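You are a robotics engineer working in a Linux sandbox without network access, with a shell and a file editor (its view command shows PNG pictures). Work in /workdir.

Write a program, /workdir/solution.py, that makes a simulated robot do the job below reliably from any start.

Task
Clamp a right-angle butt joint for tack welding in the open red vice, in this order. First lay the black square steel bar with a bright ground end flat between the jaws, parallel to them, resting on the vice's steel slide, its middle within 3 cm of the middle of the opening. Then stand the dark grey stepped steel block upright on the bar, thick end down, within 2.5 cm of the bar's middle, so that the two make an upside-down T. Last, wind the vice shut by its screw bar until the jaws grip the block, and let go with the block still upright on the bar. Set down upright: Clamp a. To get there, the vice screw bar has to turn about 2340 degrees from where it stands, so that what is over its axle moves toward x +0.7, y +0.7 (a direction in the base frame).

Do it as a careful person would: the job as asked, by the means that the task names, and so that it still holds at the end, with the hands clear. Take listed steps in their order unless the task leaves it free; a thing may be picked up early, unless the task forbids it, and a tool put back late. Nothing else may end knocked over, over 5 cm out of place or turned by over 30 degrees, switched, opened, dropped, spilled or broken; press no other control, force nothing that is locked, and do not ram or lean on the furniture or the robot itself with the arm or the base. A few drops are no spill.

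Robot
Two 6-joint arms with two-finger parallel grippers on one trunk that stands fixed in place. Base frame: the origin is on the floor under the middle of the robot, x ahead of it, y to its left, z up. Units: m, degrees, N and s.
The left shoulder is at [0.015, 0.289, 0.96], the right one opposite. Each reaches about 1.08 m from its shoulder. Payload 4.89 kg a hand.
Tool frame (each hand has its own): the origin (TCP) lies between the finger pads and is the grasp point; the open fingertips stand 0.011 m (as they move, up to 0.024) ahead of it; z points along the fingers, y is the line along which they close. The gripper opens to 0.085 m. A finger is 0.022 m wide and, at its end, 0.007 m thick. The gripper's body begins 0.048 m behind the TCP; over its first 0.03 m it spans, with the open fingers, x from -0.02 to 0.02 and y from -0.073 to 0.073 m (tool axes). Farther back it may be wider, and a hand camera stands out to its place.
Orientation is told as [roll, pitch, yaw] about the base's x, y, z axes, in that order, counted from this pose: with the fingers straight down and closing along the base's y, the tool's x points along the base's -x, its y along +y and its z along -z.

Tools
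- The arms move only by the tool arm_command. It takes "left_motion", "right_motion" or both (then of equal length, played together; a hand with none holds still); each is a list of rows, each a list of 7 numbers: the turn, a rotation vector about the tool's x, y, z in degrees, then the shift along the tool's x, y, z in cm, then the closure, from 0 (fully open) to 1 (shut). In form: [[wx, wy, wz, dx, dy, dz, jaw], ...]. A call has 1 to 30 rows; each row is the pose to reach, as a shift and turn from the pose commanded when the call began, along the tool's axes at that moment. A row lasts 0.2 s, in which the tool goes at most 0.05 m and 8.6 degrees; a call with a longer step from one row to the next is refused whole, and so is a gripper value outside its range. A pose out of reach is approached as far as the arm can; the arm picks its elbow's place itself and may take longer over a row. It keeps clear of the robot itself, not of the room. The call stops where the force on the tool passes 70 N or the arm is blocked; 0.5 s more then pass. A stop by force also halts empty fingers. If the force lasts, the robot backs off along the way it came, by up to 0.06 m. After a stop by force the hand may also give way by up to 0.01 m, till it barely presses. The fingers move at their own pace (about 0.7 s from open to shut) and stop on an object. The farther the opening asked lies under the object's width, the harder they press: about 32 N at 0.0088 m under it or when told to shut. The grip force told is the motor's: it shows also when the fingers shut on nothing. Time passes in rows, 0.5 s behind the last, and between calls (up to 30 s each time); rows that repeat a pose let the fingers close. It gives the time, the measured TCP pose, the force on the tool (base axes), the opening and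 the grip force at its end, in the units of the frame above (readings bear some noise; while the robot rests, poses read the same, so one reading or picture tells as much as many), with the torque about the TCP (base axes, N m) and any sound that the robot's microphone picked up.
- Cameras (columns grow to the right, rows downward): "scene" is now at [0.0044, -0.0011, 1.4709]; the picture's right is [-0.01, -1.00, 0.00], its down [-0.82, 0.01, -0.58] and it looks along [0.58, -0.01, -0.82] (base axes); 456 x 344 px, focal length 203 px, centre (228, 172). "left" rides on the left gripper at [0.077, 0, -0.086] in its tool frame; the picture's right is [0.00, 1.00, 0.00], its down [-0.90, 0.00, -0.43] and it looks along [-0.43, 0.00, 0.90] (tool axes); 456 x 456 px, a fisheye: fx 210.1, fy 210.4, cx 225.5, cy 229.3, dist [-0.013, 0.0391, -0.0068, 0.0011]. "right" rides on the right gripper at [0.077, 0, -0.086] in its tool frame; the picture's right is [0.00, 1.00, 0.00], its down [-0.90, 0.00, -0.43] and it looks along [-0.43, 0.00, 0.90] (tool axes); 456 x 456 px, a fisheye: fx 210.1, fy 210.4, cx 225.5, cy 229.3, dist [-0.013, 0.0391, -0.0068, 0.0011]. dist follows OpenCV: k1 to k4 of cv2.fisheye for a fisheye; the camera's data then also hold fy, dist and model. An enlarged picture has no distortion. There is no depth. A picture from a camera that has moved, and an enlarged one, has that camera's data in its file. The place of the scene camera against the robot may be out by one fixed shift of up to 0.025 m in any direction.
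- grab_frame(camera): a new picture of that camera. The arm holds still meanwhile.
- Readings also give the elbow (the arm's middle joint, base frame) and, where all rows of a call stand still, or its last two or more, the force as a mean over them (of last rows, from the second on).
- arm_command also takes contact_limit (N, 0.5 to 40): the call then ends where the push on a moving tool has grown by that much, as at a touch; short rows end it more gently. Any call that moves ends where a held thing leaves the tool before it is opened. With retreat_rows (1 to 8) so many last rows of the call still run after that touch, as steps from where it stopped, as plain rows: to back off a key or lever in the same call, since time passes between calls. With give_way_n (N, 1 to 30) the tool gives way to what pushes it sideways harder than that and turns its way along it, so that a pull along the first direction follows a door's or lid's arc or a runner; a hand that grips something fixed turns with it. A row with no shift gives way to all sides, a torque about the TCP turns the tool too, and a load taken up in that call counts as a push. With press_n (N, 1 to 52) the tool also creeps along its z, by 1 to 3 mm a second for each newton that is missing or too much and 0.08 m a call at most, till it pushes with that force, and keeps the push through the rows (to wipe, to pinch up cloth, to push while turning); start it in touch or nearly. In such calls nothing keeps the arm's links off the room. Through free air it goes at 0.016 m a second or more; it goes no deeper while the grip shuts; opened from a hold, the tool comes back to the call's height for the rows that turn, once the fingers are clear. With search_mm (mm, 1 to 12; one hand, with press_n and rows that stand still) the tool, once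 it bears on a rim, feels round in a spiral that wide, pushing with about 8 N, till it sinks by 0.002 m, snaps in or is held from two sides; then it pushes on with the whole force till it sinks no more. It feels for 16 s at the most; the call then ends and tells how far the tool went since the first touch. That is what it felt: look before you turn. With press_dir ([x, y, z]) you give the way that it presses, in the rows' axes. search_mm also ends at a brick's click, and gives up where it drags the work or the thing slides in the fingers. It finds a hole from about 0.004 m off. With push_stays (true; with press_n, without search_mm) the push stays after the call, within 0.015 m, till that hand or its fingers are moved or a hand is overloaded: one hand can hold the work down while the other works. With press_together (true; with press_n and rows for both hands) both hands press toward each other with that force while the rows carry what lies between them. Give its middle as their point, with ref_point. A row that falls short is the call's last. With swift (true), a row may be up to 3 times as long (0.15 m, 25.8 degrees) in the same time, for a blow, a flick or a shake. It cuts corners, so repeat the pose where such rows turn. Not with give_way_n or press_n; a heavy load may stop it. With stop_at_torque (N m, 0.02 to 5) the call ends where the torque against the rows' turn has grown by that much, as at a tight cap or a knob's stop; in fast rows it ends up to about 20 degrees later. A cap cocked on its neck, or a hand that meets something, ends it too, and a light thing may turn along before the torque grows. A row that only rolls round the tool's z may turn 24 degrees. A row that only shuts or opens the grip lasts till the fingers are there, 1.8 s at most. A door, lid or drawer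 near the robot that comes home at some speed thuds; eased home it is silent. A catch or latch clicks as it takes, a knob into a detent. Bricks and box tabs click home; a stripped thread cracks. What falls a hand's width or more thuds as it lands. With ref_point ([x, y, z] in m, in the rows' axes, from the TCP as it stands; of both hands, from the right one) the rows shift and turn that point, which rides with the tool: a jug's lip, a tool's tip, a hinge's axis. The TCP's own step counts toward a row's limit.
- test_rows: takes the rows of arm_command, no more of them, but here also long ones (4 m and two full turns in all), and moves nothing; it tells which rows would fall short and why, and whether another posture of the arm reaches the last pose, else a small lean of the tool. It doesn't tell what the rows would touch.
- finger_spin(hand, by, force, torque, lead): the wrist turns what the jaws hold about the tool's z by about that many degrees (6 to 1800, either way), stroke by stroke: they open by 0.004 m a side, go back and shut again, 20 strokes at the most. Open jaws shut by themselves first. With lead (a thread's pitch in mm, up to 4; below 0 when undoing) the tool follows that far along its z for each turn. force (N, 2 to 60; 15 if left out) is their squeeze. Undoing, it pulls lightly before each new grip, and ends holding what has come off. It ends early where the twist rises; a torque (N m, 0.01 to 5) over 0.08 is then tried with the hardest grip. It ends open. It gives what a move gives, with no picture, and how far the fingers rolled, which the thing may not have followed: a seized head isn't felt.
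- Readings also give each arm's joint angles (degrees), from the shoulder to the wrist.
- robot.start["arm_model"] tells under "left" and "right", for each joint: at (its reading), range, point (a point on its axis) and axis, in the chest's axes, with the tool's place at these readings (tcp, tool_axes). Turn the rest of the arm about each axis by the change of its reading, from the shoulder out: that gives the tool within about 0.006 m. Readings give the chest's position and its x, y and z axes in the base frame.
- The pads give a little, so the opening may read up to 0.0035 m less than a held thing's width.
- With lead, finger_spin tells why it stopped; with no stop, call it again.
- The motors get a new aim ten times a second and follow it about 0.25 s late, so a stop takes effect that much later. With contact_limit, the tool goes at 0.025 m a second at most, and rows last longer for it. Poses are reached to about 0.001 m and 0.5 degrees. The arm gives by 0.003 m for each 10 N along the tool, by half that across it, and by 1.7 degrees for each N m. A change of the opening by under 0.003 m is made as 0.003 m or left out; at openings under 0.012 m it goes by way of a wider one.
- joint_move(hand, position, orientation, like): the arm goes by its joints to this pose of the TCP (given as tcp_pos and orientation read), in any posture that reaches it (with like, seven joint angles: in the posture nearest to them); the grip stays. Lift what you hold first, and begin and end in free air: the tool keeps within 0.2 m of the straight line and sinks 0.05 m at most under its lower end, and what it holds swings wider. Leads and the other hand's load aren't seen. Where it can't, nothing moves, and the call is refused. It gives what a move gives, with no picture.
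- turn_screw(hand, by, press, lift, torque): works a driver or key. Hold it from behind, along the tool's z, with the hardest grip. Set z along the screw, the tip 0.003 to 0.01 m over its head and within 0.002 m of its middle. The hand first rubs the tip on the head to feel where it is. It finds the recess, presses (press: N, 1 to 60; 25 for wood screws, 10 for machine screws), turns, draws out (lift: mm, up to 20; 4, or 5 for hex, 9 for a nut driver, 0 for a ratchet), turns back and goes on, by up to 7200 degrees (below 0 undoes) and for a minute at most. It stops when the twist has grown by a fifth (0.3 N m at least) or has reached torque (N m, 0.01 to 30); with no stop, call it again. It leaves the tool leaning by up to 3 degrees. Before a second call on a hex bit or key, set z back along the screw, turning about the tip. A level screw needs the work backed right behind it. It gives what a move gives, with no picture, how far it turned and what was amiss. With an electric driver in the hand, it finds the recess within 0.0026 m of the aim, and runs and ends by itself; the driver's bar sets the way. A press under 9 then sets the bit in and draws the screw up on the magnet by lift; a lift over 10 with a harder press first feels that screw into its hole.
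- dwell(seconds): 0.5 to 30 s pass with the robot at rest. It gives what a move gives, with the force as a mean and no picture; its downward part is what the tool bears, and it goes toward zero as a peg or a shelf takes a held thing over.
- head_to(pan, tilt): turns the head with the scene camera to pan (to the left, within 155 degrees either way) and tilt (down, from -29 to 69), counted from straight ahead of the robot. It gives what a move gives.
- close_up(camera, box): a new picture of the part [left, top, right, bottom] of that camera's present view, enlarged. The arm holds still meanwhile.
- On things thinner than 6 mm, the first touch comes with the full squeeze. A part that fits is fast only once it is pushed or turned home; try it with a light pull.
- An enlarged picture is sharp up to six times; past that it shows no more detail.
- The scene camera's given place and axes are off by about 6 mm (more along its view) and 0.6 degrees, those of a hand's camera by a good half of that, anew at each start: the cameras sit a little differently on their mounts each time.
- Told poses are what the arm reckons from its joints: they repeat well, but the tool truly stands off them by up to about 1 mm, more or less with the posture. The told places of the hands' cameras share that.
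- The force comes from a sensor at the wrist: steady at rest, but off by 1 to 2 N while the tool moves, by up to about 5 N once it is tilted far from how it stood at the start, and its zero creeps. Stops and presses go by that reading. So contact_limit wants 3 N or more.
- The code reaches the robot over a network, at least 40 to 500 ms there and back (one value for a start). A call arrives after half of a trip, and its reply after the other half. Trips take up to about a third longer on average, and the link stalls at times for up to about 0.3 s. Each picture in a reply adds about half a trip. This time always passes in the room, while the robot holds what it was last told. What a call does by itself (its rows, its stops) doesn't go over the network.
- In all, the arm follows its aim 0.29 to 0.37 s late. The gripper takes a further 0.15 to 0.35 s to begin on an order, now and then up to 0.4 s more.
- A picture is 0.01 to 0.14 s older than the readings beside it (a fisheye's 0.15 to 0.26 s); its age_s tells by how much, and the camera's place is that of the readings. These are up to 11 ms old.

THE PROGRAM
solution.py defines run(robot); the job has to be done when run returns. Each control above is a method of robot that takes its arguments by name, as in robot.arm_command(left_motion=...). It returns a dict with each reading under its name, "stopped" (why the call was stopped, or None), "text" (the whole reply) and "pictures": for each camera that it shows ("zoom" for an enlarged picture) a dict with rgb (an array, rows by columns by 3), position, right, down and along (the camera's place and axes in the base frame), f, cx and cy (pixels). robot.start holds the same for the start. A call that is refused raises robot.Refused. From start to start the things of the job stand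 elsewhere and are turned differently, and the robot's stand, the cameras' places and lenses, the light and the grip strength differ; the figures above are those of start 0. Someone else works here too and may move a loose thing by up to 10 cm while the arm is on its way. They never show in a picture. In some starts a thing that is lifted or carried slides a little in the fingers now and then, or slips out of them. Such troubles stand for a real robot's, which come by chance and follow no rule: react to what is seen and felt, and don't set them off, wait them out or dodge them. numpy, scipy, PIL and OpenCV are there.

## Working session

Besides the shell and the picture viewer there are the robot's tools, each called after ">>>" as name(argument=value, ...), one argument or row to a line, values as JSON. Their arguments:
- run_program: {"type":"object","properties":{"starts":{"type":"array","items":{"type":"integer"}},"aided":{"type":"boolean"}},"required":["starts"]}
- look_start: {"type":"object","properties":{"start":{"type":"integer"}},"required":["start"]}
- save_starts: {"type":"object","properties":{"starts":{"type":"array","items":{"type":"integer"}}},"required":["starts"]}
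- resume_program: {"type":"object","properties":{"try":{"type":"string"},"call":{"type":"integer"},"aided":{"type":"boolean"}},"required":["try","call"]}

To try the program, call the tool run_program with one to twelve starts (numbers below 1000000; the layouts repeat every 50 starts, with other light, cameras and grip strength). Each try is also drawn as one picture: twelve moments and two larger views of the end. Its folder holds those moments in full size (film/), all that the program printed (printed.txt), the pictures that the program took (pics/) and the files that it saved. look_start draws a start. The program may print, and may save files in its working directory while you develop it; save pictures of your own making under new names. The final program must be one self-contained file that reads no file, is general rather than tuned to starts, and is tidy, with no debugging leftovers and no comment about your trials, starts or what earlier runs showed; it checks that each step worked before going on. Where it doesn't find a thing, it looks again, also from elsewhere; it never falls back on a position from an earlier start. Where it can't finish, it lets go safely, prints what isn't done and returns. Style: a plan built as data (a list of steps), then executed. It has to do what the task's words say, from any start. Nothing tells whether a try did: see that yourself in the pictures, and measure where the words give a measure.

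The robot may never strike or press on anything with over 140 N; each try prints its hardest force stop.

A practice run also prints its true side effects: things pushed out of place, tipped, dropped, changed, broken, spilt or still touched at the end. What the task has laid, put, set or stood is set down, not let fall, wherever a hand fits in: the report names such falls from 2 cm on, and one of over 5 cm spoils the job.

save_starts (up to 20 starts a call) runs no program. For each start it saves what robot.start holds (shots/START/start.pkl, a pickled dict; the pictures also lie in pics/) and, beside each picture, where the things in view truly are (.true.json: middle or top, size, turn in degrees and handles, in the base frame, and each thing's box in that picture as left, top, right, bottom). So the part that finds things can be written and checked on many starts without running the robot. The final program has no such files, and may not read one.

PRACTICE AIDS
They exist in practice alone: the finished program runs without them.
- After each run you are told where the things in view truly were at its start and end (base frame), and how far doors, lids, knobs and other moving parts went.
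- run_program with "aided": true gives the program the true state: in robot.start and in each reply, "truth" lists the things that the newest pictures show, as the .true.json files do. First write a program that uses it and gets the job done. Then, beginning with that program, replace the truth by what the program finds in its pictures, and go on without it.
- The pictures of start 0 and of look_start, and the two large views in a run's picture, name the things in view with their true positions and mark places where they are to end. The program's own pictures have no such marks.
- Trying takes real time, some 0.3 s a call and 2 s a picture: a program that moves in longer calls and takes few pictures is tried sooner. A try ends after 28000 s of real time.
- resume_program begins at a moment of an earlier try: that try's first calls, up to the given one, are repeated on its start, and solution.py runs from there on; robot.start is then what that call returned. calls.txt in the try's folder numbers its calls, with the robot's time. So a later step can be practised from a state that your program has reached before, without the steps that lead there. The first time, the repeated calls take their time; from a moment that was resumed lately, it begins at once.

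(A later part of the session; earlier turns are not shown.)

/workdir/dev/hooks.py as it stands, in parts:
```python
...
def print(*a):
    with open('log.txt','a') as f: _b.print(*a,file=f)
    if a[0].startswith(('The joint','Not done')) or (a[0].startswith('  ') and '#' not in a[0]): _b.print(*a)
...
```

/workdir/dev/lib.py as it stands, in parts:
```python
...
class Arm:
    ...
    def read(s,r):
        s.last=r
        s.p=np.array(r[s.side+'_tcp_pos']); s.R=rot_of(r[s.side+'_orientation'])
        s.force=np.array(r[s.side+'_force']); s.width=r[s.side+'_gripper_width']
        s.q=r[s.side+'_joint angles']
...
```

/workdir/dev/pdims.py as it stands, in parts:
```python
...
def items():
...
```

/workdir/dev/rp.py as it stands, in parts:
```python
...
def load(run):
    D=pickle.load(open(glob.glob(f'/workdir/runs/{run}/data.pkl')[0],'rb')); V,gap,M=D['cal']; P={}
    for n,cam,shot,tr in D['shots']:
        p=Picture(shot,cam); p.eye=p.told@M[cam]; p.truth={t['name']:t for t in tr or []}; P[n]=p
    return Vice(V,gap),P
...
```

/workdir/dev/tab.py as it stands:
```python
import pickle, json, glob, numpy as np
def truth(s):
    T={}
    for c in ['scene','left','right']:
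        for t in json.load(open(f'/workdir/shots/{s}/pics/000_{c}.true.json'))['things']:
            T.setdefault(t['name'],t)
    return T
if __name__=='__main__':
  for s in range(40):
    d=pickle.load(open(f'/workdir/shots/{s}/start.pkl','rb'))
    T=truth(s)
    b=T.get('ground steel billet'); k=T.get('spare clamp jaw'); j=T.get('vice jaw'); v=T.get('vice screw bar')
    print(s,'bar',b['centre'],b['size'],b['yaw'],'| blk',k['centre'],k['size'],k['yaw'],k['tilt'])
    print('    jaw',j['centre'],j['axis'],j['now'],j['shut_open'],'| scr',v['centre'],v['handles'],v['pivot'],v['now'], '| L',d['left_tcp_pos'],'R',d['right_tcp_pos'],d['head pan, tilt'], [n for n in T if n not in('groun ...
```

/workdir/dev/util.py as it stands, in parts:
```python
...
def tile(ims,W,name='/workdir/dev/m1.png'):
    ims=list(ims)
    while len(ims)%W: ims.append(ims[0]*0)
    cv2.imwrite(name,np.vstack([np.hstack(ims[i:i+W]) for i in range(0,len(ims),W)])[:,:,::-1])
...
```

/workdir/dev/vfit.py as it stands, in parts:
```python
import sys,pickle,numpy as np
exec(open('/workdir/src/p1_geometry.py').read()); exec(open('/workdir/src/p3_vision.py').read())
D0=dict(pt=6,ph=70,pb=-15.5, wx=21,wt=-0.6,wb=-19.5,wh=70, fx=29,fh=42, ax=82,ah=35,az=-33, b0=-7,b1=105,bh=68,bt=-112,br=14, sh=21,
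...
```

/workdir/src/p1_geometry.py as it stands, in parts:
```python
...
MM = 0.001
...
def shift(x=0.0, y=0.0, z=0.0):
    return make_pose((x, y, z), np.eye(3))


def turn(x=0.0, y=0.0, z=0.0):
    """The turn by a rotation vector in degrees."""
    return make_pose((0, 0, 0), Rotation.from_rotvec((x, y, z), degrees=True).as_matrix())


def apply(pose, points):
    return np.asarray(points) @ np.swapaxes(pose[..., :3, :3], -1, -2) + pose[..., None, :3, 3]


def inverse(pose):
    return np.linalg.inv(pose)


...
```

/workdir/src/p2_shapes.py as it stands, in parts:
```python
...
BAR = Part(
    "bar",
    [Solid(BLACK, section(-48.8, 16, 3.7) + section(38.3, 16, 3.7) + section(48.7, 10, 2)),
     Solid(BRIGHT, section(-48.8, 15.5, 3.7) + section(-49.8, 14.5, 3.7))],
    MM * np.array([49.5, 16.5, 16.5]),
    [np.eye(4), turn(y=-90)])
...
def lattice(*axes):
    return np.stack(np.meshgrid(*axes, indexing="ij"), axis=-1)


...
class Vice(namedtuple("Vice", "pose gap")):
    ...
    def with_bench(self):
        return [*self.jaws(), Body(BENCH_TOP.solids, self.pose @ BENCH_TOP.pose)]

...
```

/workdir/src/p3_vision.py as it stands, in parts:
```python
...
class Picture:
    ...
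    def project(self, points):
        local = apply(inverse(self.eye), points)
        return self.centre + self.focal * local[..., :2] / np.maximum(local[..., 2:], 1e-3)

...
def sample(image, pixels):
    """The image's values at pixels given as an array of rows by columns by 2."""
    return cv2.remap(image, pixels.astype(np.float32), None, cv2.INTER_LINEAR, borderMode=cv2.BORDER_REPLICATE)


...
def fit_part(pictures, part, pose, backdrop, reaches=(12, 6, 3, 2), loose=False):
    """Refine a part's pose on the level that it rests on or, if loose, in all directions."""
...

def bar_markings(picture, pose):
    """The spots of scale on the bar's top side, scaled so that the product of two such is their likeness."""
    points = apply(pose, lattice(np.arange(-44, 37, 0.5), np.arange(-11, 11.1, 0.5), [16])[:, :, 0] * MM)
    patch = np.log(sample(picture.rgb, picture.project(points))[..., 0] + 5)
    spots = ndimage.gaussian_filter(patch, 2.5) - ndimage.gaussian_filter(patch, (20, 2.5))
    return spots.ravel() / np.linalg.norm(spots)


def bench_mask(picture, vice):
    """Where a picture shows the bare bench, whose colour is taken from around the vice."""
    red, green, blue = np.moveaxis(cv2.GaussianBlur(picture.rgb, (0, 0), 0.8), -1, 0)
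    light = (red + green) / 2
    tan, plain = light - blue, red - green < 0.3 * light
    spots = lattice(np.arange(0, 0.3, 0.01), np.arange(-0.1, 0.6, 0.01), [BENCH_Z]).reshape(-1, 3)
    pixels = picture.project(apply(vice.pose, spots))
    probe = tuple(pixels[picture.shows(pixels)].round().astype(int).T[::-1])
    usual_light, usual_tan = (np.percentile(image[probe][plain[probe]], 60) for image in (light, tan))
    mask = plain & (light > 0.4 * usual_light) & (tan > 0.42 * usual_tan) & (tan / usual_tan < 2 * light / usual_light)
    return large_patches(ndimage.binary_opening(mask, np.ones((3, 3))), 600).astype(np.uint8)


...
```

```bash
cd /workdir; cat src/p6_job.py; cat dev/hooks.py dev/build.sh dev/lg.sh
```

```text
# --------------------------------------------------------------------------- the job

PARKED = {"left": hand_pose((0.38, 0.52, 1.13), 0), "right": hand_pose((0.38, -0.52, 1.13), 0)}
HEAD_VIEWS = ((0, 48), (-35, 48), (35, 48), (0, 25), (-70, 45), (70, 45))  # pan, tilt
VICE_VIEWS = ((90, 0), (90, 28), (0, 0), (-90, 0), (-90, 28))  # heading and lean in the vice's frame
JAW_VIEWS = (((90, 0), (50, 30), (-10, 32)), ((-90, 15), (20, 10)))  # a first round of looks, and a second from elsewhere
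BENCH_VIEWS = (  # arm, the spot looked at, heading, lean; again in two rounds
    (("right", (0.16, 0.0), 0, 15), ("right", (0.22, 0.15), 90, 10),
     ("left", (0.15, 0.24), 10, 20), ("left", (0.15, 0.45), 30, 25)),
    (("left", (0.08, 0.35), 90, 20), ("left", (0.08, 0.15), -60, 10),
     ("right", (0.12, 0.25), 60, 15), ("right", (0.15, -0.03), 60, 0)))

# The slide carries both parts along with the moving jaw, so they go this far from its face.
BAR_FROM_JAW, BLOCK_FROM_JAW = 17.5 * MM, 21 * MM
BAR_Z = SLIDE_Z + BAR.half[2]
BLOCK_Z = BAR_Z + BAR.half[2] + BLOCK.half[2]
GAP_ON_BLOCK = 2 * BLOCK.half[0]

# The shut fingers turn the screw bar like a peg: its radius, its depth before the moving jaw, its way of leaning.
PEG_RADIUS, PEG_X, PEG_AXES = 56 * MM, -65.5 * MM, turn(x=-43) @ hand_pose((0, 0, 0), 0, 59)


def off_axis(direction):
    """How many degrees a direction is turned from the x axis, either way along it."""
    return (heading(direction) + 90) % 180 - 90


class Job:
    """What is known of the work, with the actions and the checks that the plan is made of."""

    def __init__(self, robot):
        self.robot = robot
        self.arms = {side: Arm(robot, side) for side in PARKED}
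        self.vice, self.calibrated = None, False
        self.survey = None
        self.in_vice = {}  # by name, the parts' poses in the vice's frame
        self.set_down = set()  # the parts that a hand has set down in the vice
        self.markings, self.bar_rolled, self.rolls = None, False, 0
        self.wound_tight = False

    # ---- keeping the arms out of the way

    def park(self, arm):
        if not np.allclose(arm.pose, PARKED[arm.side], atol=0.02):
            if arm.pose[2, 3] < 1.0:
                arm.play(line(arm.pose, shift(z=0.06) @ arm.pose, 0.02))
                arm.play(line(arm.pose, at_height(shift(-0.06) @ arm.pose, max(1.0, arm.pose[2, 3])), 0.04))
            arm.opening = OPEN
            arm.move(PARKED[arm.side])

    def use(self, side):
        """One arm, with the other parked."""
        for arm in self.arms.values():
            if arm.side != side:
                self.park(arm)
        return self.arms[side]

    def clear_hands(self):
        for arm in sorted(self.arms.values(), key=lambda arm: arm.pose[2, 3]):
            self.park(arm)

    # ---- looking

    def views(self, side, target, angles, distance, degrees):
        """Pictures of a point in the vice's frame from those of the headings and leans that the arm reaches."""
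        arm, pictures = self.use(side), []
        for yaw, lean in angles:
            pose = self.vice.pose @ hand_pose(target, yaw, lean) @ shift(z=-distance)
            if arm.reaches([pose]):
                arm.opening = OPEN
                arm.move(pose)
                pictures.append(arm.look(self.vice.at(*target)[:3, 3], degrees))
        return pictures

    def find_vice(self):
        self.clear_hands()
        for pan, tilt in HEAD_VIEWS:
            self.robot.head_to(pan=pan, tilt=tilt)
            scene = Picture(self.robot.grab_frame(camera="scene")["pictures"]["scene"], "scene")
            mask = red_patch(scene, 1.0)
            if mask is None:
                continue
            middle = meet_level(scene, middle_of(mask), 0.8)
            for side, yaw in (("left", 0), ("right", 30)):
                arm, above = self.use(side), hand_pose(middle + (0, 0, 0.31), yaw)
                if arm.reaches([above]):
                    arm.move(above)
                    picture = arm.look(middle, 34)
                    mask = red_patch(picture, 0.4)
                    if mask is not None:
                        vice, _, support = rough_vice(picture, mask, meet_level(picture, middle_of(mask), 0.8))
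                        if support > 0.7:
                            self.vice = vice
                            return
            self.clear_hands()
        raise Trouble("the vice is not to be seen")

    def calibrate(self):
        """Measure the vice closely, and on it how each hand's camera sits."""
        sides = ("left", "right")
        pictures = [picture for side in sides for picture in self.views(side, (-0.015, 0, -0.02), VICE_VIEWS, 0.17, 29)]
        vice, mounts, support = fit_vice(pictures, self.vice, sides, (10, 6, 3, 2))
        if support < 0.6:
            self.vice = None
            raise Trouble("from close by, the vice is not where it seemed to be")
        self.vice, self.calibrated = vice, True
        for side, mount in mounts.items():
            self.arms[side].mount = mount

    def locate(self, part):
        """Survey the bench, unless the last survey still holds and has the part in it."""
        if self.survey is not None and part.name in self.survey.poses:
            return
        pictures = []
        for views in BENCH_VIEWS:
            for side, spot, *angles in views:
                pictures += self.views(side, (*spot, BENCH_Z), [angles], 0.37, 36)
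            survey = Survey(pictures, self.vice, {name: self.vice.pose @ pose for name, pose in self.in_vice.items()})
            if part.name in survey.poses:
                self.survey = survey
                return
        raise Trouble(f"the {part.name} is not to be seen on the bench")

    def find_in_vice(self, pictures, part, height, yaws, backdrop):
        """A part's pose between the jaws, in the vice's frame; None if it is not seen there."""
        places = product(np.arange(-self.vice.gap + 0.016, -0.012, 0.01), (0, -0.02, 0.02), yaws)
        fits = [fit_part(pictures, part, self.vice.at(x, y, height) @ turn(z=yaw), backdrop, (8, 4, 2))
                for x, y, yaw in places]
        pose = max(fits, key=lambda fit: fit[1])[0]
        pose, support = fit_part(pictures, part, pose, backdrop, (4, 3, 2), loose=True)
        return self.vice.local(pose) if support > 0.6 else None

    def inspect(self, *expected):
        """Look between the jaws, a second time from elsewhere if an expected part is not seen."""
        pictures = []
        for angles in JAW_VIEWS:
            pictures += self.views("left", (-self.vice.gap / 2, 0, -0.01), angles, 0.16, 27)
            block = self.find_in_vice(pictures, BLOCK, BLOCK_Z, (0, 180), self.vice.with_bench())
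            cover = [] if block is None else [Body(BLOCK.solids, self.vice.pose @ block)]
            bar = self.find_in_vice(pictures, BAR, BAR_Z, (90, -90), self.vice.with_bench() + cover)
            self.in_vice = {name: pose for name, pose in (("bar", bar), ("block", block)) if pose is not None}
            if all(part.name in self.in_vice for part in expected):
                return

    # ---- picking up and setting down

    def pick(self, part, transfer):
        """Take a part, after two close looks that it is still where it was seen."""
        arm, hold, pose = self.use(transfer.arm.side), transfer.hold, self.survey.poses[part.name]
        backdrop = self.vice.with_bench() + self.survey.bodies(but=part)
        arm.move(approach(pose @ transfer.grip)[0])
        for stage in (1, 2):
            arm.move(approach(pose @ transfer.grip)[stage], 0.025)
            picture = arm.look(pose[:3, 3], 27)
            seen, support = fit_part([picture], part, pose, backdrop, (8, 4, 2))
            if support < 0.7 or np.linalg.norm(seen[:3, 3] - pose[:3, 3]) > 0.012:
                raise Trouble(f"the {part.name} is not where it was seen")
            pose = seen
        grasp = pose @ transfer.grip
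        if part is BAR and hold.steepest < 10 and not self.bar_rolled:
            self.check_markings(bar_markings(picture, pose))
        arm.move(approach(grasp)[2])
        arm.grip(hold.width + hold.slack)
        if arm.feel(grasp, 6) and np.linalg.norm(arm.pose[:3, 3] - grasp[:3, 3]) > 0.002:
            raise Trouble(f"the fingers met something on their way to the {part.name}")
        arm.grip(SHUT)
        if abs(arm.width - hold.width) > 0.003:
            arm.grip(hold.width + hold.slack)
            raise Trouble(f"the fingers did not close squarely on the {part.name}")

    def check_markings(self, markings):
        """Note the bar's top side at first sight; later, tell from it whether a fall has rolled the bar over."""
        if self.markings is None:
            self.markings = markings
        elif self.rolls < 4 and markings @ self.markings < 0.5:
            self.bar_rolled = True
            raise Trouble("the bar lies with another side up than before")

    def lower(self, arm, place):
        """Lower the hand till something bears it or its load; tells how far above the place that is."""
        touched = arm.pose[2, 3] > place[2, 3] + 0.01 and arm.feel(shift(z=0.007) @ place, 4)
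        if not touched and not arm.feel(shift(z=-0.012) @ place, 4, MM):
            raise Trouble("there is nothing to rest on")
        return arm.pose[2, 3] - place[2, 3]

    def let_go(self, arm, hold):
        arm.move(shift(z=-1.5 * MM) @ arm.pose)
        arm.grip(hold.width + hold.slack)
        arm.play(line(arm.pose, shift(z=0.05) @ arm.pose, 0.012))

    def carry(self, part, transfer, sag):
        """Take a part to its goal, feeling the way over the last sag. If that fails, it goes back on the bench."""
        self.pick(part, transfer)
        arm, grasp = transfer.arm, transfer.arm.pose
        *way, place = (station @ transfer.grip for station in transfer.stations)
        way[0] = at_height(grasp, way[0][2, 3])
        try:
            arm.follow(way[:2], 0.02)
            arm.follow(way[2:], 0.03)
            if arm.pose[2, 3] > place[2, 3] + sag + 0.01:
                arm.move(shift(z=sag) @ place, 0.012)
            if self.lower(arm, place) > sag and arm.holds():
                raise Trouble(f"the {part.name} met something above its place")
            if not arm.holds():
                raise Trouble(f"the {part.name} slipped out of the fingers")
        except Trouble:
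            if arm.holds():
                nearest = np.argmin([np.linalg.norm(pose[:3, 3] - arm.pose[:3, 3]) for pose in way])
                arm.follow(way[nearest::-1], 0.02)
                self.lower(arm, grasp)
                self.let_go(arm, transfer.hold)
            raise
        self.let_go(arm, transfer.hold)
        self.survey.poses[part.name] = transfer.stations[-1]

    def planner(self, part):
        self.clear_hands()
        return Planner(list(self.arms.values()), self.survey, part)

    def set_aside(self, part, rest=np.eye(4)):
        """Move a part to a free place on the bench; tells whether a way was found."""
        transfer = self.planner(part).aside(rest)
        if transfer:
            self.carry(part, transfer, 0.045)
        return bool(transfer)

    def fetch(self, part, goals):
        """Bring a part into the vice; where no grip serves for that, it or its neighbour is first set aside."""
        self.set_down.discard(part.name)
        self.locate(part)
        for _ in range(4):
            transfer = self.planner(part).into_vice(goals)
            if transfer:
                self.carry(part, transfer, SAG[part.name])
                self.set_down.add(part.name)
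                return
            if not self.set_aside(part) and not (part is BAR and "block" in self.survey.poses and self.set_aside(BLOCK)):
                break
        raise Trouble(f"no hand gets at the {part.name}")

    def push_bar(self, x):
        """Press on the bar with the shut fingertips and slide it, parallel to the jaws, to x in the vice's frame."""
        arm, bar = self.use("left"), self.in_vice["bar"]
        top = BAR_Z + BAR.half[2] + tip_reach(SHUT)
        start = self.vice.pose @ hand_pose((*bar[:2, 3], top), 0)
        end = self.vice.pose @ hand_pose((x, 0, top), -off_axis(bar[:3, 1]))
        arm.opening = SHUT
        arm.move(shift(z=0.07) @ start)
        arm.move(shift(z=0.03) @ start, 0.02)
        if abs(self.lower(arm, start)) > 0.005:
            raise Trouble("the fingertips did not meet the top of the bar")
        way = [arm.pose] * 5 + line(arm.pose, at_height(end, arm.pose[2, 3]), MM, 1.0)
        for first in range(0, len(way), 30):
            arm.play([at_height(pose, arm.pose[2, 3]) for pose in way[first:first + 30]], press_n=12)
        arm.move(shift(z=0.08) @ arm.pose, 0.015)
        self.survey and self.survey.poses.pop("bar", None)
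        self.inspect(BAR)

    # ---- the steps

    def centre_bar(self):
        """Make room for the fingers on both sides of a bar that has fallen into the vice."""
        self.push_bar(-self.vice.gap / 2)

    def roll_bar(self):
        """Bring the bar's next side up, by standing it on its end and laying it down again."""
        self.locate(BAR)
        rests = [np.eye(4)] * ("bar" in self.in_vice) + [BAR.rests[1], turn(x=90)]
        self.in_vice.pop("bar", None)
        if not all(self.set_aside(BAR, rest) for rest in rests):
            raise Trouble("no hand can turn the bar over")
        self.survey.poses["bar"] = self.survey.poses["bar"] @ turn(x=-90)
        self.bar_rolled, self.rolls = False, self.rolls + 1

    def lay_bar(self):
        self.fetch(BAR, [self.vice.at(-self.vice.gap / 2, 0, BAR_Z) @ turn(z=yaw) for yaw in (90, -90)])
        self.inspect(BAR)

    def draw_bar(self):
        self.push_bar(BAR_FROM_JAW - self.vice.gap)

    def stand_block(self):
        x, y = self.in_vice["bar"][:2, 3]
        place = self.vice.at(max(x, BLOCK_FROM_JAW - self.vice.gap), y, BLOCK_Z)
        self.fetch(BLOCK, [place @ turn(z=yaw) for yaw in (0, 180)])
        self.inspect(BAR, BLOCK)

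    def wind(self):
        """Crank the screw bar round with the shut fingers till the jaws resist."""
        arm, gap = self.use("left"), self.vice.gap

        def peg(angle, back=0.0):
            advance = THREAD_PITCH * max(0, angle - first - 40) / 360
            y, z = PEG_RADIUS * np.sin(np.radians(angle)), PEG_RADIUS * np.cos(np.radians(angle))
            return self.vice.at(PEG_X - gap + advance - back, y, AXLE_Z + z) @ PEG_AXES @ shift(z=-tip_reach(SHUT))

        first = -30
        arm.opening = SHUT
        arm.move(shift(z=0.17) @ peg(first, 0.07))
        for first in (-30, 15):
            arm.move(peg(first, 0.05))
            if not arm.feel(peg(first), 8):
                break
            arm.move(peg(first, 0.05))
        else:
            raise Trouble("the fingers do not get in beside the screw bar")
        try:
            last = first + 360 * (gap - GAP_ON_BLOCK) / THREAD_PITCH + 450
            self.wound_tight = arm.play([peg(angle) for angle in np.arange(first + 5, last, 5)], contact_limit=15)
        finally:
            x, y, z = self.vice.local(arm.pose @ shift(z=tip_reach(SHUT)))[:3, 3]
            self.vice = Vice(self.vice.pose, max(PEG_X - x, GAP_ON_BLOCK))
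            backward = self.vice.pose[:3, :3] @ (0, AXLE_Z - z, y) / PEG_RADIUS
            arm.move(shift(*0.008 * backward) @ arm.pose, 0.004)
            arm.move(shift(*-0.085 * self.vice.pose[:3, 0]) @ arm.pose, 0.02)
            arm.move(at_height(arm.pose, self.vice.pose[2, 3] + 0.15))
        self.inspect(BAR, BLOCK)

    # ---- the checks

    def vice_found(self):
        return self.vice is not None

    def cameras_calibrated(self):
        return self.calibrated

    def bar_within_grasp(self):
        bar = self.in_vice.get("bar")
        return bar is None or self.bar_lies() or (abs(bar[0, 3] + self.vice.gap / 2) < 0.0025 and abs(bar[1, 3]) < 0.01
                                                  and abs(off_axis(bar[:3, 1])) < 4)

    def bar_right_side_up(self):
        return not self.bar_rolled

    def bar_lies(self):
        bar = self.in_vice.get("bar")
        return ("bar" in self.set_down and bar is not None and abs(bar[2, 0]) < 0.07 and abs(bar[2, 3] - BAR_Z) < 0.004
                and abs(off_axis(bar[:3, 1])) < 15 and np.hypot(bar[0, 3] + self.vice.gap / 2, bar[1, 3]) < 0.04)

    def bar_drawn(self):
        bar = self.in_vice["bar"]
        return "block" in self.in_vice or (bar[0, 3] + self.vice.gap < BAR_FROM_JAW + 0.005 and abs(bar[1, 3]) < 0.01
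                                           and abs(off_axis(bar[:3, 1])) < 5)

    def block_stands(self):
        block, bar = self.in_vice.get("block"), self.in_vice["bar"]
        return ("block" in self.set_down and block is not None and block[2, 2] > 0.995 and abs(block[2, 3] - BLOCK_Z) < 0.004
                and np.linalg.norm((block - bar)[:2, 3]) < 0.02)

    def block_clamped(self):
        return self.wound_tight and self.vice.gap < GAP_ON_BLOCK + 0.004


Step = namedtuple("Step", "name action check tries")
PLAN = [
    Step("find the vice", Job.find_vice, Job.vice_found, 3),
    Step("measure the vice and the cameras", Job.calibrate, Job.cameras_calibrated, 3),
    Step("free a bar that has fallen into the vice", Job.centre_bar, Job.bar_within_grasp, 8),
    Step("turn a bar back that has rolled over", Job.roll_bar, Job.bar_right_side_up, 8),
    Step("lay the bar on the slide", Job.lay_bar, Job.bar_lies, 14),
    Step("draw the bar to the moving jaw", Job.draw_bar, Job.bar_drawn, 4),
    Step("stand the block on the bar", Job.stand_block, Job.block_stands, 10),
    Step("wind the vice shut on the block", Job.wind, Job.block_clamped, 3),
]


def run(robot):
    job, tries = Job(robot), Counter()
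    while True:
        step = next((step for step in PLAN if not step.check(job)), None)
        if step is None or tries[step] == step.tries:
            break
        tries[step] += 1
        print(step.name)
        try:
            step.action(job)
        except (Trouble, robot.Refused) as trouble:
            print(f"  {trouble}")
            job.survey = None
            job.clear_hands()
            if job.calibrated:
                job.inspect()
    job.clear_hands()
    print("The joint is clamped." if step is None else "Not done: " + "; ".join(s.name for s in PLAN[PLAN.index(step):]))


# ======== dev hooks
import pickle as _pk
np.set_printoptions(suppress=True,linewidth=200)
_R={}
import builtins as _b
def print(*a):
    with open('log.txt','a') as f: _b.print(*a,file=f)
    if a[0].startswith(('The joint','Not done')) or (a[0].startswith('  ') and '#' not in a[0]): _b.print(*a)
class _Rec:
    def __init__(s,r): s.r=r; s.start=r.start; s.Refused=r.Refused; s.last=r.start; s.n=0
    def __getattr__(s,n):
        f=getattr(s.r,n)
        def g(**k):
            r=f(**k); s.n+=1
            if 'time_s' in r: s.last=r
            if n=='close_up': _R['shots'].append((s.n,k['camera'],r['pictures']['zoom'],r.get('truth')))
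            if n=='test_rows' and 'every row is in reach' not in r['text']: print('   #test_rows',r['text'][:160].replace('\n',' '))
            return r
        return g
def _p(pose): return '(%.1f,%.1f,%.1f h%.0f t%.0f)'%(*pose[:3,3]*1e3,heading(pose[:3,0]),np.degrees(np.arccos(np.clip(pose[2,2],-1,1))))
def _t(): return '   #t%.0f c%d'%(_R['r'].last['time_s'],_R['r'].n)
def _wrap(o,name,after):
    f=getattr(o,name) if o else globals()[name]
    def g(*a,**k):
        r=f(*a,**k); after(r,*a,**k); return r
    setattr(o,name,g) if o else globals().__setitem__(name,g)
_wrap(Job,'inspect',lambda r,j,*a,**k:print(_t(),'inspect gap %.1f'%(j.vice.gap*1e3),{n:_p(p) for n,p in j.in_vice.items()}))
_wrap(Survey,'__init__',lambda r,S,*a:print(_t(),'survey',len(S.pictures),{n:_p(S.vice.local(p)) for n,p in S.poses.items()}))
_cm=Job.check_markings
def _cm2(j,m):
    j.markings is None or print(_t(),'likeness %.2f'%(m@j.markings)); _cm(j,m)
Job.check_markings=_cm2
_wrap(Job,'lower',lambda r,j,A,p:print(_t(),'lower %.1f'%(r*1e3),A.force,A.width))
_wrap(Job,'pick',lambda r,j,part,t:print(_t(),'picked',part.name,t.arm.width,_R['r'].last[t.arm.side+'_finger_force']))
_wrap(None,'fit_vice',lambda r,pics,v,m,re:m and (print(_t(),'vice',len(pics),_p(r[0].pose),'gap %.1f sup %.2f'%(r[0].gap*1e3,r[2])),_R.update(cal=(r[0].pose,r[0].gap,r[1]))))
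def _fp(r,pics,part,pose,back,reaches=None,loose=False):
    import sys
    f=sys._getframe(2).f_code.co_name
    if f=='pick' or (loose and f=='find_in_vice'): print(_t(),f,part.name,'d',((r[0]-pose)[:3,3]*1e3).round(1),'sup %.2f'%r[1])
_wrap(None,'fit_part',_fp)
def _ch(t,P,*a):
    if not t: return print(_t(),'plan',P.part.name,'none')
    g=P.pose@t.grip; L=P.vice.local
    print(_t(),'plan %s %s h%.0f lean%.0f hold(%.0f,%.0f,%.0f,t%d) via(%.0f,%.0f) hi%.0f goal(%.0f,%.0f) c%.0f'%(P.part.name,t.arm.side,np.degrees(split(L(g)[None])[0,6]),lean_of(g),t.hold.frame[0,3]*1e3,t.hold.width*1e3,t.hold.depth*1e3,t.hold.tilt,*L(t.stations[1])[:2,3]*1e3,(t.stations[-2][2,3]-P.pose[2,3])*1e3,*L(t.stations[-1])[:2,3]*1e3,t.cost))
_wrap(Planner,'choose',_ch)
_play=Arm.play
def _pl(A,poses,**k):
    try: return _play(A,poses,**k)
    except Trouble:
        print(_t(),'STOP at',_p(inverse(_R['cal'][0])@A.pose) if 'cal' in _R else '',A.force,A.width); raise
Arm.play=_pl
_run=run
def run(robot):
    _R.update(r=_Rec(robot),shots=[])
    try: _run(_R['r'])
    finally:
        print(_t(),'end')
        _pk.dump({'cal':_R.get('cal'),'shots':_R['shots']},open('data.pkl','wb'))
#!/bin/bash
cd /workdir && cat src/p*.py > solution.py && if [ "$1" = dev ]; then cat dev/hooks.py >> solution.py; fi; python -m py_compile solution.py && rm -rf __pycache__ && wc -l solution.py
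#!/bin/bash
for r in "$@"; do echo "== $r"; grep -v -e find_in_vice -e '^find the' -e '^measure' -e ' pick ' /workdir/runs/$r/log.txt | sed -e 's/^ *#//' -e 's/; the commanded pose.*//' | cut -c1-170; done
```

```bash
cd /workdir; ls runs; cat dev/rp.py dev/util.py dev/t6.py dev/t10.py dev/lay.py; ls start0/pics; ls shots | tr '\n' ' '
```

```text
002_start1
004_start0
005_start0
006_start0
006_start10
006_start18
007_start10
008_start10
009_start14
009_start15
009_start20
009_start21
009_start3
009_start9
010_start0
010_start10
010_start19
010_start22
010_start24
010_start32
010_start35
010_start38
011_start10
011_start3
012_start0
012_start12
012_start14
012_start15
012_start20
012_start22
012_start23
012_start38
from util import *
def load(run):
    D=pickle.load(open(glob.glob(f'/workdir/runs/{run}/data.pkl')[0],'rb')); V,gap,M=D['cal']; P={}
    for n,cam,shot,tr in D['shots']:
        p=Picture(shot,cam); p.eye=p.told@M[cam]; p.truth={t['name']:t for t in tr or []}; P[n]=p
    return Vice(V,gap),P
def raw(p,S=1): return cv2.resize(np.clip(p.rgb*min(2.5,220/np.percentile(p.rgb,97)),0,255).astype(np.uint8),(456*S,456*S))
if __name__=='__main__':
    v,P=load(sys.argv[1]); print(list(P))
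    if len(sys.argv)>2: tile([raw(P[int(n)]) for n in sys.argv[2:]],min(3,len(sys.argv)-2))
import sys,pickle,glob,numpy as np,time
for f in sorted(glob.glob('/workdir/src/p[1-9]*.py')): exec(open(f).read())
np.set_printoptions(suppress=True,linewidth=200)
def loadf(f):
    D=pickle.load(open(f,'rb')); piv=np.array(D['truth0']['vice screw bar']['pivot'])
    return D,shift(*piv)@turn(z=-45)@shift(0.1279,0,0.8445-piv[2])
def draw(pic,bodies,back=(),S=2):
    im=cv2.resize(np.clip(pic.rgb*min(2.0,200/np.percentile(pic.rgb,97)),0,255).astype(np.uint8),None,fx=S,fy=S,interpolation=cv2.INTER_CUBIC)
    o,pt,px,n,st=outline(pic,bodies,back)
    off=find_edges(pic,px,n,st,3) if len(o) else []
    for p,k in zip(px,off): cv2.circle(im,tuple(int(round(v)) for v in (p+0.5)*S-0.5),1,(0,255,0) if abs(k)<1.5 else (0,120,255),-1)
    return im
def tile(ims,W,name='/workdir/dev/m1.png'):
    ims=list(ims)
    while len(ims)%W: ims.append(ims[0]*0)
    cv2.imwrite(name,np.vstack([np.hstack(ims[i:i+W]) for i in range(0,len(ims),W)])[:,:,::-1])
def calib(D,V,names,sz=0.02):
    pics=[Picture(D['pics'][n],D['pics'][n]['side']) for n in names if n in D['pics']]
    def model(x):
        for p in pics:
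            m=x[5:11] if p.camera=='left' else x[11:17]; p.eye=p.told@shift(*m[:3])@turn(*m[3:])
        W=V@shift(*x[:3])@turn(z=x[3]); return [Body(FIXED_JAW,W),Body(MOVING_JAW,W@shift(-x[4]))]
    x,s=track(pics,model,[0,0,0,0,0.071]+[0]*12,[.02,.02,sz,3,.01]+([.003]*3+[.3]*3)*2,[],(10,6,3,2))
    return x,s,{k:shift(*m[:3])@turn(*m[3:]) for k,m in (('left',x[5:11]),('right',x[11:17]))}
from util import *
from lay import layout
C=pickle.load(open('clutter.pkl','rb'))
class FR:
    def __init__(s,st): s.start=st
    def test_rows(s,**k): return {'text':'every row is in reach'}
def setup(s):
    V,B,K,T=layout(s); st=pickle.load(open(f'/workdir/shots/{s}/start.pkl','rb'))
    arms=[Arm(FR(st),side) for side in('left','right')]
    for A,y in zip(arms,(0.52,-0.52)):
        q=A.angles[None]
        for p in line(A.pose,hand_pose((0.38,y,1.13),0),0.04): q,ok=A.linkage.solve(p[None],q)
        A.pose,A.angles=p,q[0]
    S=Survey.__new__(Survey); S.vice=Vice(V,0.0715); S.poses={'bar':B,'block':K}; S.clutter=apply(V,C)
    return arms,S
def desc(t,S,part):
    g=S.poses[part.name]@t.grip; L=S.vice.local; sp=split(L(g)[None])[0]
    return '%s h%.0f lean%.0f hold(%.0f,%.0f,%.0f,t%d) via(%.0f,%.0f) hi%.0f goal(%.0f,%.0f) c%.0f'%(t.arm.side[0],np.degrees(sp[6]),lean_of(g),t.hold.frame[0,3]*1e3,t.hold.width*1e3,t.hold.depth*1e3,t.hold.tilt,*L(t.stations[1])[:2,3]*1e3,(t.stations[2][2,3]-t.stations[1][2,3])*1e3,*L(t.stations[-1])[:2,3]*1e3,t.cost)
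def goals(S,part):
    v=S.vice
    if part is BAR: return [v.at(-v.gap/2,0,SLIDE_Z+BAR.half[2])@turn(z=y) for y in(90,-90)]
    return [v.at(-v.gap+0.021,0,SLIDE_Z+0.033+BLOCK.half[2])@turn(z=y) for y in(0,180)]
def solve(arms,S,tag):
    t0=time.time(); o=tag
    for part in(BAR,BLOCK):
        if part.name not in S.poses: continue
        for k in range(4):
            P=Planner(arms,S,part); t=P.into_vice(goals(S,part))
            if t: o+=' | %s: '%part.name+desc(t,S,part); del S.poses[part.name]; break
            t=P.aside(); q=part
            if not t and part is BAR and 'block' in S.poses: q=BLOCK; t=Planner(arms,S,q).aside()
            if not t: o+=' | %s STUCK'%part.name; del S.poses[part.name]; break
            o+=' | ASIDE %s: '%q.name+desc(t,S,q); S.poses[q.name]=t.stations[-1]
    print(o,'%.0fs'%(time.time()-t0),flush=True)
if __name__=='__main__':
    for s in map(int,sys.argv[1:]): solve(*setup(s),str(s))
from rp import *
M={}
for r in ('012_start20','012_start15','012_start38','012_start14','012_start0','011_start10'):
    v,P=load(r)
    for n,p in P.items():
        t=p.truth.get('ground steel billet')
        if t and np.linalg.norm(p.eye[:3,3]-t['centre'])<0.29 and p.eye[2,2]<-0.8:
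            fits=[fit_part([p],BAR,shift(*t['centre'])@turn(z=t['yaw']+y),v.with_bench(),(4,3,2)) for y in(90,-90)]
            q,s=max(fits,key=lambda f:f[1])
            if s>0.75 and n<200: M[r[9:],n,t['tilt'],round(t['centre'][2],2),'%.2f/%.2f'%(fits[0][1],fits[1][1])]=bar_markings(p,q)
ref=[m for k,m in M.items() if k[:2]==('20',77)][0]
for k,m in M.items(): print(k,'%.2f'%(m@ref),end=' | ')
from util import *
from tab import truth
def layout(s):
    T=truth(s); piv=np.array(T['vice screw bar']['pivot']); V=shift(*piv)@turn(z=-45)@shift(0.1279,0,0.8445-piv[2])
    b=T['ground steel billet']; k=T['spare clamp jaw']
    return V,shift(*b['centre'])@turn(z=b['yaw']+90),shift(*k['centre'])@turn(z=k['yaw']),T
if __name__=='__main__':
  for s in range(40):
    V,B,K,T=layout(s); b=inverse(V)@B; k=inverse(V)@K
    d=apply(inverse(V),[T['current dial']['centre']])[0] if 'current dial' in T else 0*b[:3,3]
    print('%2d V %.3f %.3f | bar %4.0f %4.0f h %4.0f | blk %4.0f %4.0f h %4.0f | dial %4.0f %4.0f | barW %.2f %.2f blkW %.2f %.2f'%(s,V[0,3],V[1,3],b[0,3]*1e3,b[1,3]*1e3,heading(b[:,0]),k[0,3]*1e3,k[1,3]*1e3,heading(k[:,0]),d[0]*1e3,d[1]*1e3,*B[:2,3],*K[:2,3]))
000_left.json
000_left.png
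000_right.json
000_right.png
000_scene.json
000_scene.png
0 1 10 11 12 13 14 15 16 17 18 19 2 20 21 22 23 24 25 26 27 28 29 3 30 31 32 33 34 35 36 37 38 39 4 5 6 7 8 9 
```

View /workdir/start0/pics/000_scene.png

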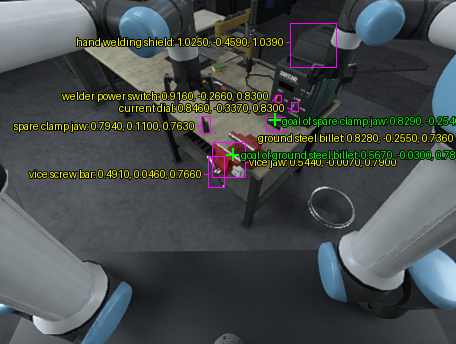

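```bash
cd /workdir/dev; cat > t11.py <<'E'
from rp import *
def patch(p,q):
    points = apply(q, lattice(np.arange(-54, 54, 0.5), np.arange(-18, 18.1, 0.5), [16])[:, :, 0] * MM)
    a=sample(p.rgb, p.project(points))
    return np.clip(a*110/np.median(a[20:180,14:58]),0,255).astype(np.uint8)
ims=[];M=[]
for r in ('012_start20','012_start15','012_start38','012_start14','012_start0','011_start10','012_start22','012_start23','012_start12','011_start3'):
    v,P=load(r)
    for n,p in P.items():
        t=p.truth.get('ground steel billet')
        if t and np.linalg.norm(p.eye[:3,3]-t['centre'])<0.2 and n<200:
            fits=[fit_part([p],BAR,shift(*t['centre'])@turn(z=t['yaw']+y),v.with_bench(),(4,3,2)) for y in(90,-90)]
            q,s=max(fits,key=lambda f:f[1])
            if s>0.75:
                m=bar_markings(p,q); M.append(m)
                e=(inverse(q)@p.eye)[:3,3]*1e3
                print(len(ims),r,n,t['tilt'],'%.2f/%.2f'%(fits[0][1],fits[1][1]),e.round(),'%.2f'%(m@M[0]),(apply(inverse(q),[t['centre']])[0]*1e3).round(1))
                ims.append(cv2.resize(patch(p,q),None,fx=1.3,fy=1.3))
tile(ims,12)
E
OMP_NUM_THREADS=1 python t11.py
```

```text
0 012_start20 77 0 0.94/0.78 [ 74.   2. 161.] 1.00 [ 0.5 -0.9  0. ]
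1 012_start20 128 0 0.94/0.77 [ 74.   0. 160.] 0.99 [0.4 0.2 0. ]
2 012_start20 179 0 0.94/0.77 [ 75.  -1. 160.] 0.99 [0.3 0.  0. ]
3 012_start15 77 0 0.94/0.78 [ 78.   4. 170.] 0.98 [ 1.7 -0.9  0. ]
4 012_start15 128 0 0.95/0.74 [-78.  -3. 170.] 0.65 [-0.7  0.1  0. ]
5 012_start38 79 0 0.83/0.62 [ 34.  58. 171.] 0.93 [-0.1  1.1  0. ]
6 012_start38 123 0 0.93/0.77 [ 77.  -2. 162.] 0.99 [0.9 0.2 0. ]
7 012_start14 121 0 0.95/0.75 [-75.   1. 163.] 0.69 [1.9 0.3 0. ]
8 012_start0 77 0 0.88/0.61 [ 80.  42. 157.] 0.94 [ 0.  -0.1  0. ]
9 012_start0 101 0 0.96/0.78 [ 79.   2. 170.] 0.98 [ 0.4 -0.9  0. ]
10 011_start10 77 0 0.94/0.78 [ 76.   3. 166.] 0.99 [ 1.4 -0.4  0. ]
11 012_start22 77 0 0.90/0.70 [ 42.  -3. 165.] 0.82 [-0.9 -1.1  0. ]
12 012_start22 101 0 0.93/0.76 [ 78.  -4. 164.] 0.86 [ 1.3 -0.1  0. ]
13 012_start23 77 0 0.94/0.70 [-63.  -2. 177.] 0.73 [-0.   0.6  0. ]
14 012_start23 101 0 0.94/0.77 [-81.   1. 169.] 0.71 [0.8 0.3 0. ]
15 012_start12 79 0 0.98/0.65 [ 54.   0. 176.] 0.96 [-0.4  1.2  0. ]
16 011_start3 77 0 0.95/0.76 [-75.  -1. 162.] 0.72 [-1.   0.1  0. ]
```

View /workdir/dev/m1.png

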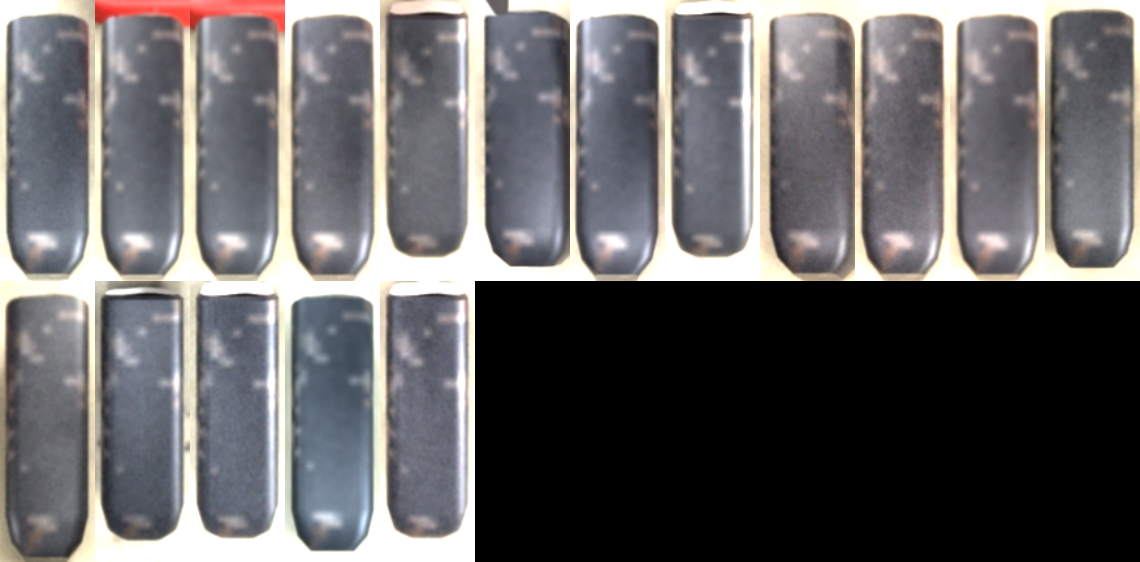

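```bash
cd /workdir; python - <<'E'
import re
p='src/p3_vision.py'; s=open(p).read()
a=s.index('def bar_markings'); b=s.index('def bench_mask')
s=s[:a]+'''def bar_markings(picture, pose):
    """The spots of scale on the bar's top side, as an even picture of that side."""
    points = apply(pose, lattice(np.arange(-44, 31, 0.5), np.arange(-12, 12.1, 0.5), [16])[:, :, 0] * MM)
    patch = np.log(sample(picture.rgb, picture.project(points))[..., 0] + 5)
    return ndimage.gaussian_filter(patch, 2.5) - ndimage.gaussian_filter(patch, (20, 2.5))


def likeness(first, second):
    """How alike two markings are, from -1 to 1, allowing for a small shift between them."""
    return cv2.matchTemplate(first, second[6:-6, 4:-4], cv2.TM_CCOEFF_NORMED).max()


'''+s[b:]
open(p,'w').write(s)
p='src/p6_job.py'; s=open(p).read()
s=s.replace("markings @ self.markings < 0.5","likeness(markings, self.markings) < 0.65")
open(p,'w').write(s)
p='dev/hooks.py'; s=open(p).read()
s=s.replace("(m@j.markings)","likeness(m,j.markings)")
open(p,'w').write(s)
E
cd dev; sed -i "s/'%.2f'%(m@M\[0\])/'%.2f'%likeness(m,M[0])/" t11.py; sed -i "s/'%.2f'%(m@ref)/'%.2f'%likeness(m,ref)/" t10.py; OMP_NUM_THREADS=1 python t11.py | cut -c1-70; OMP_NUM_THREADS=1 python t10.py | tr '|' '\n' | grep -v ", 0, 0.74"
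```

```text
0 012_start20 77 0 0.94/0.78 [ 74.   2. 161.] 1.00 [ 0.5 -0.9  0. ]
1 012_start20 128 0 0.94/0.77 [ 74.   0. 160.] 0.99 [0.4 0.2 0. ]
2 012_start20 179 0 0.94/0.77 [ 75.  -1. 160.] 0.99 [0.3 0.  0. ]
3 012_start15 77 0 0.94/0.78 [ 78.   4. 170.] 0.98 [ 1.7 -0.9  0. ]
4 012_start15 128 0 0.95/0.74 [-78.  -3. 170.] 0.83 [-0.7  0.1  0. ]
5 012_start38 79 0 0.83/0.62 [ 34.  58. 171.] 0.98 [-0.1  1.1  0. ]
6 012_start38 123 0 0.93/0.77 [ 77.  -2. 162.] 0.98 [0.9 0.2 0. ]
7 012_start14 121 0 0.95/0.75 [-75.   1. 163.] 0.90 [1.9 0.3 0. ]
8 012_start0 77 0 0.88/0.61 [ 80.  42. 157.] 0.95 [ 0.  -0.1  0. ]
9 012_start0 101 0 0.96/0.78 [ 79.   2. 170.] 0.98 [ 0.4 -0.9  0. ]
10 011_start10 77 0 0.94/0.78 [ 76.   3. 166.] 0.99 [ 1.4 -0.4  0. ]
11 012_start22 77 0 0.90/0.70 [ 42.  -3. 165.] 0.93 [-0.9 -1.1  0. ]
12 012_start22 101 0 0.93/0.76 [ 78.  -4. 164.] 0.91 [ 1.3 -0.1  0. ]
13 012_start23 77 0 0.94/0.70 [-63.  -2. 177.] 0.89 [-0.   0.6  0. ]
14 012_start23 101 0 0.94/0.77 [-81.   1. 169.] 0.91 [0.8 0.3 0. ]
15 012_start12 79 0 0.98/0.65 [ 54.   0. 176.] 0.97 [-0.4  1.2  0. ]
16 011_start3 77 0 0.95/0.76 [-75.  -1. 162.] 0.90 [-1.   0.1  0. ]
 ('20', 194, 180, 0.8, '0.75/0.88') -0.04 
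 
```

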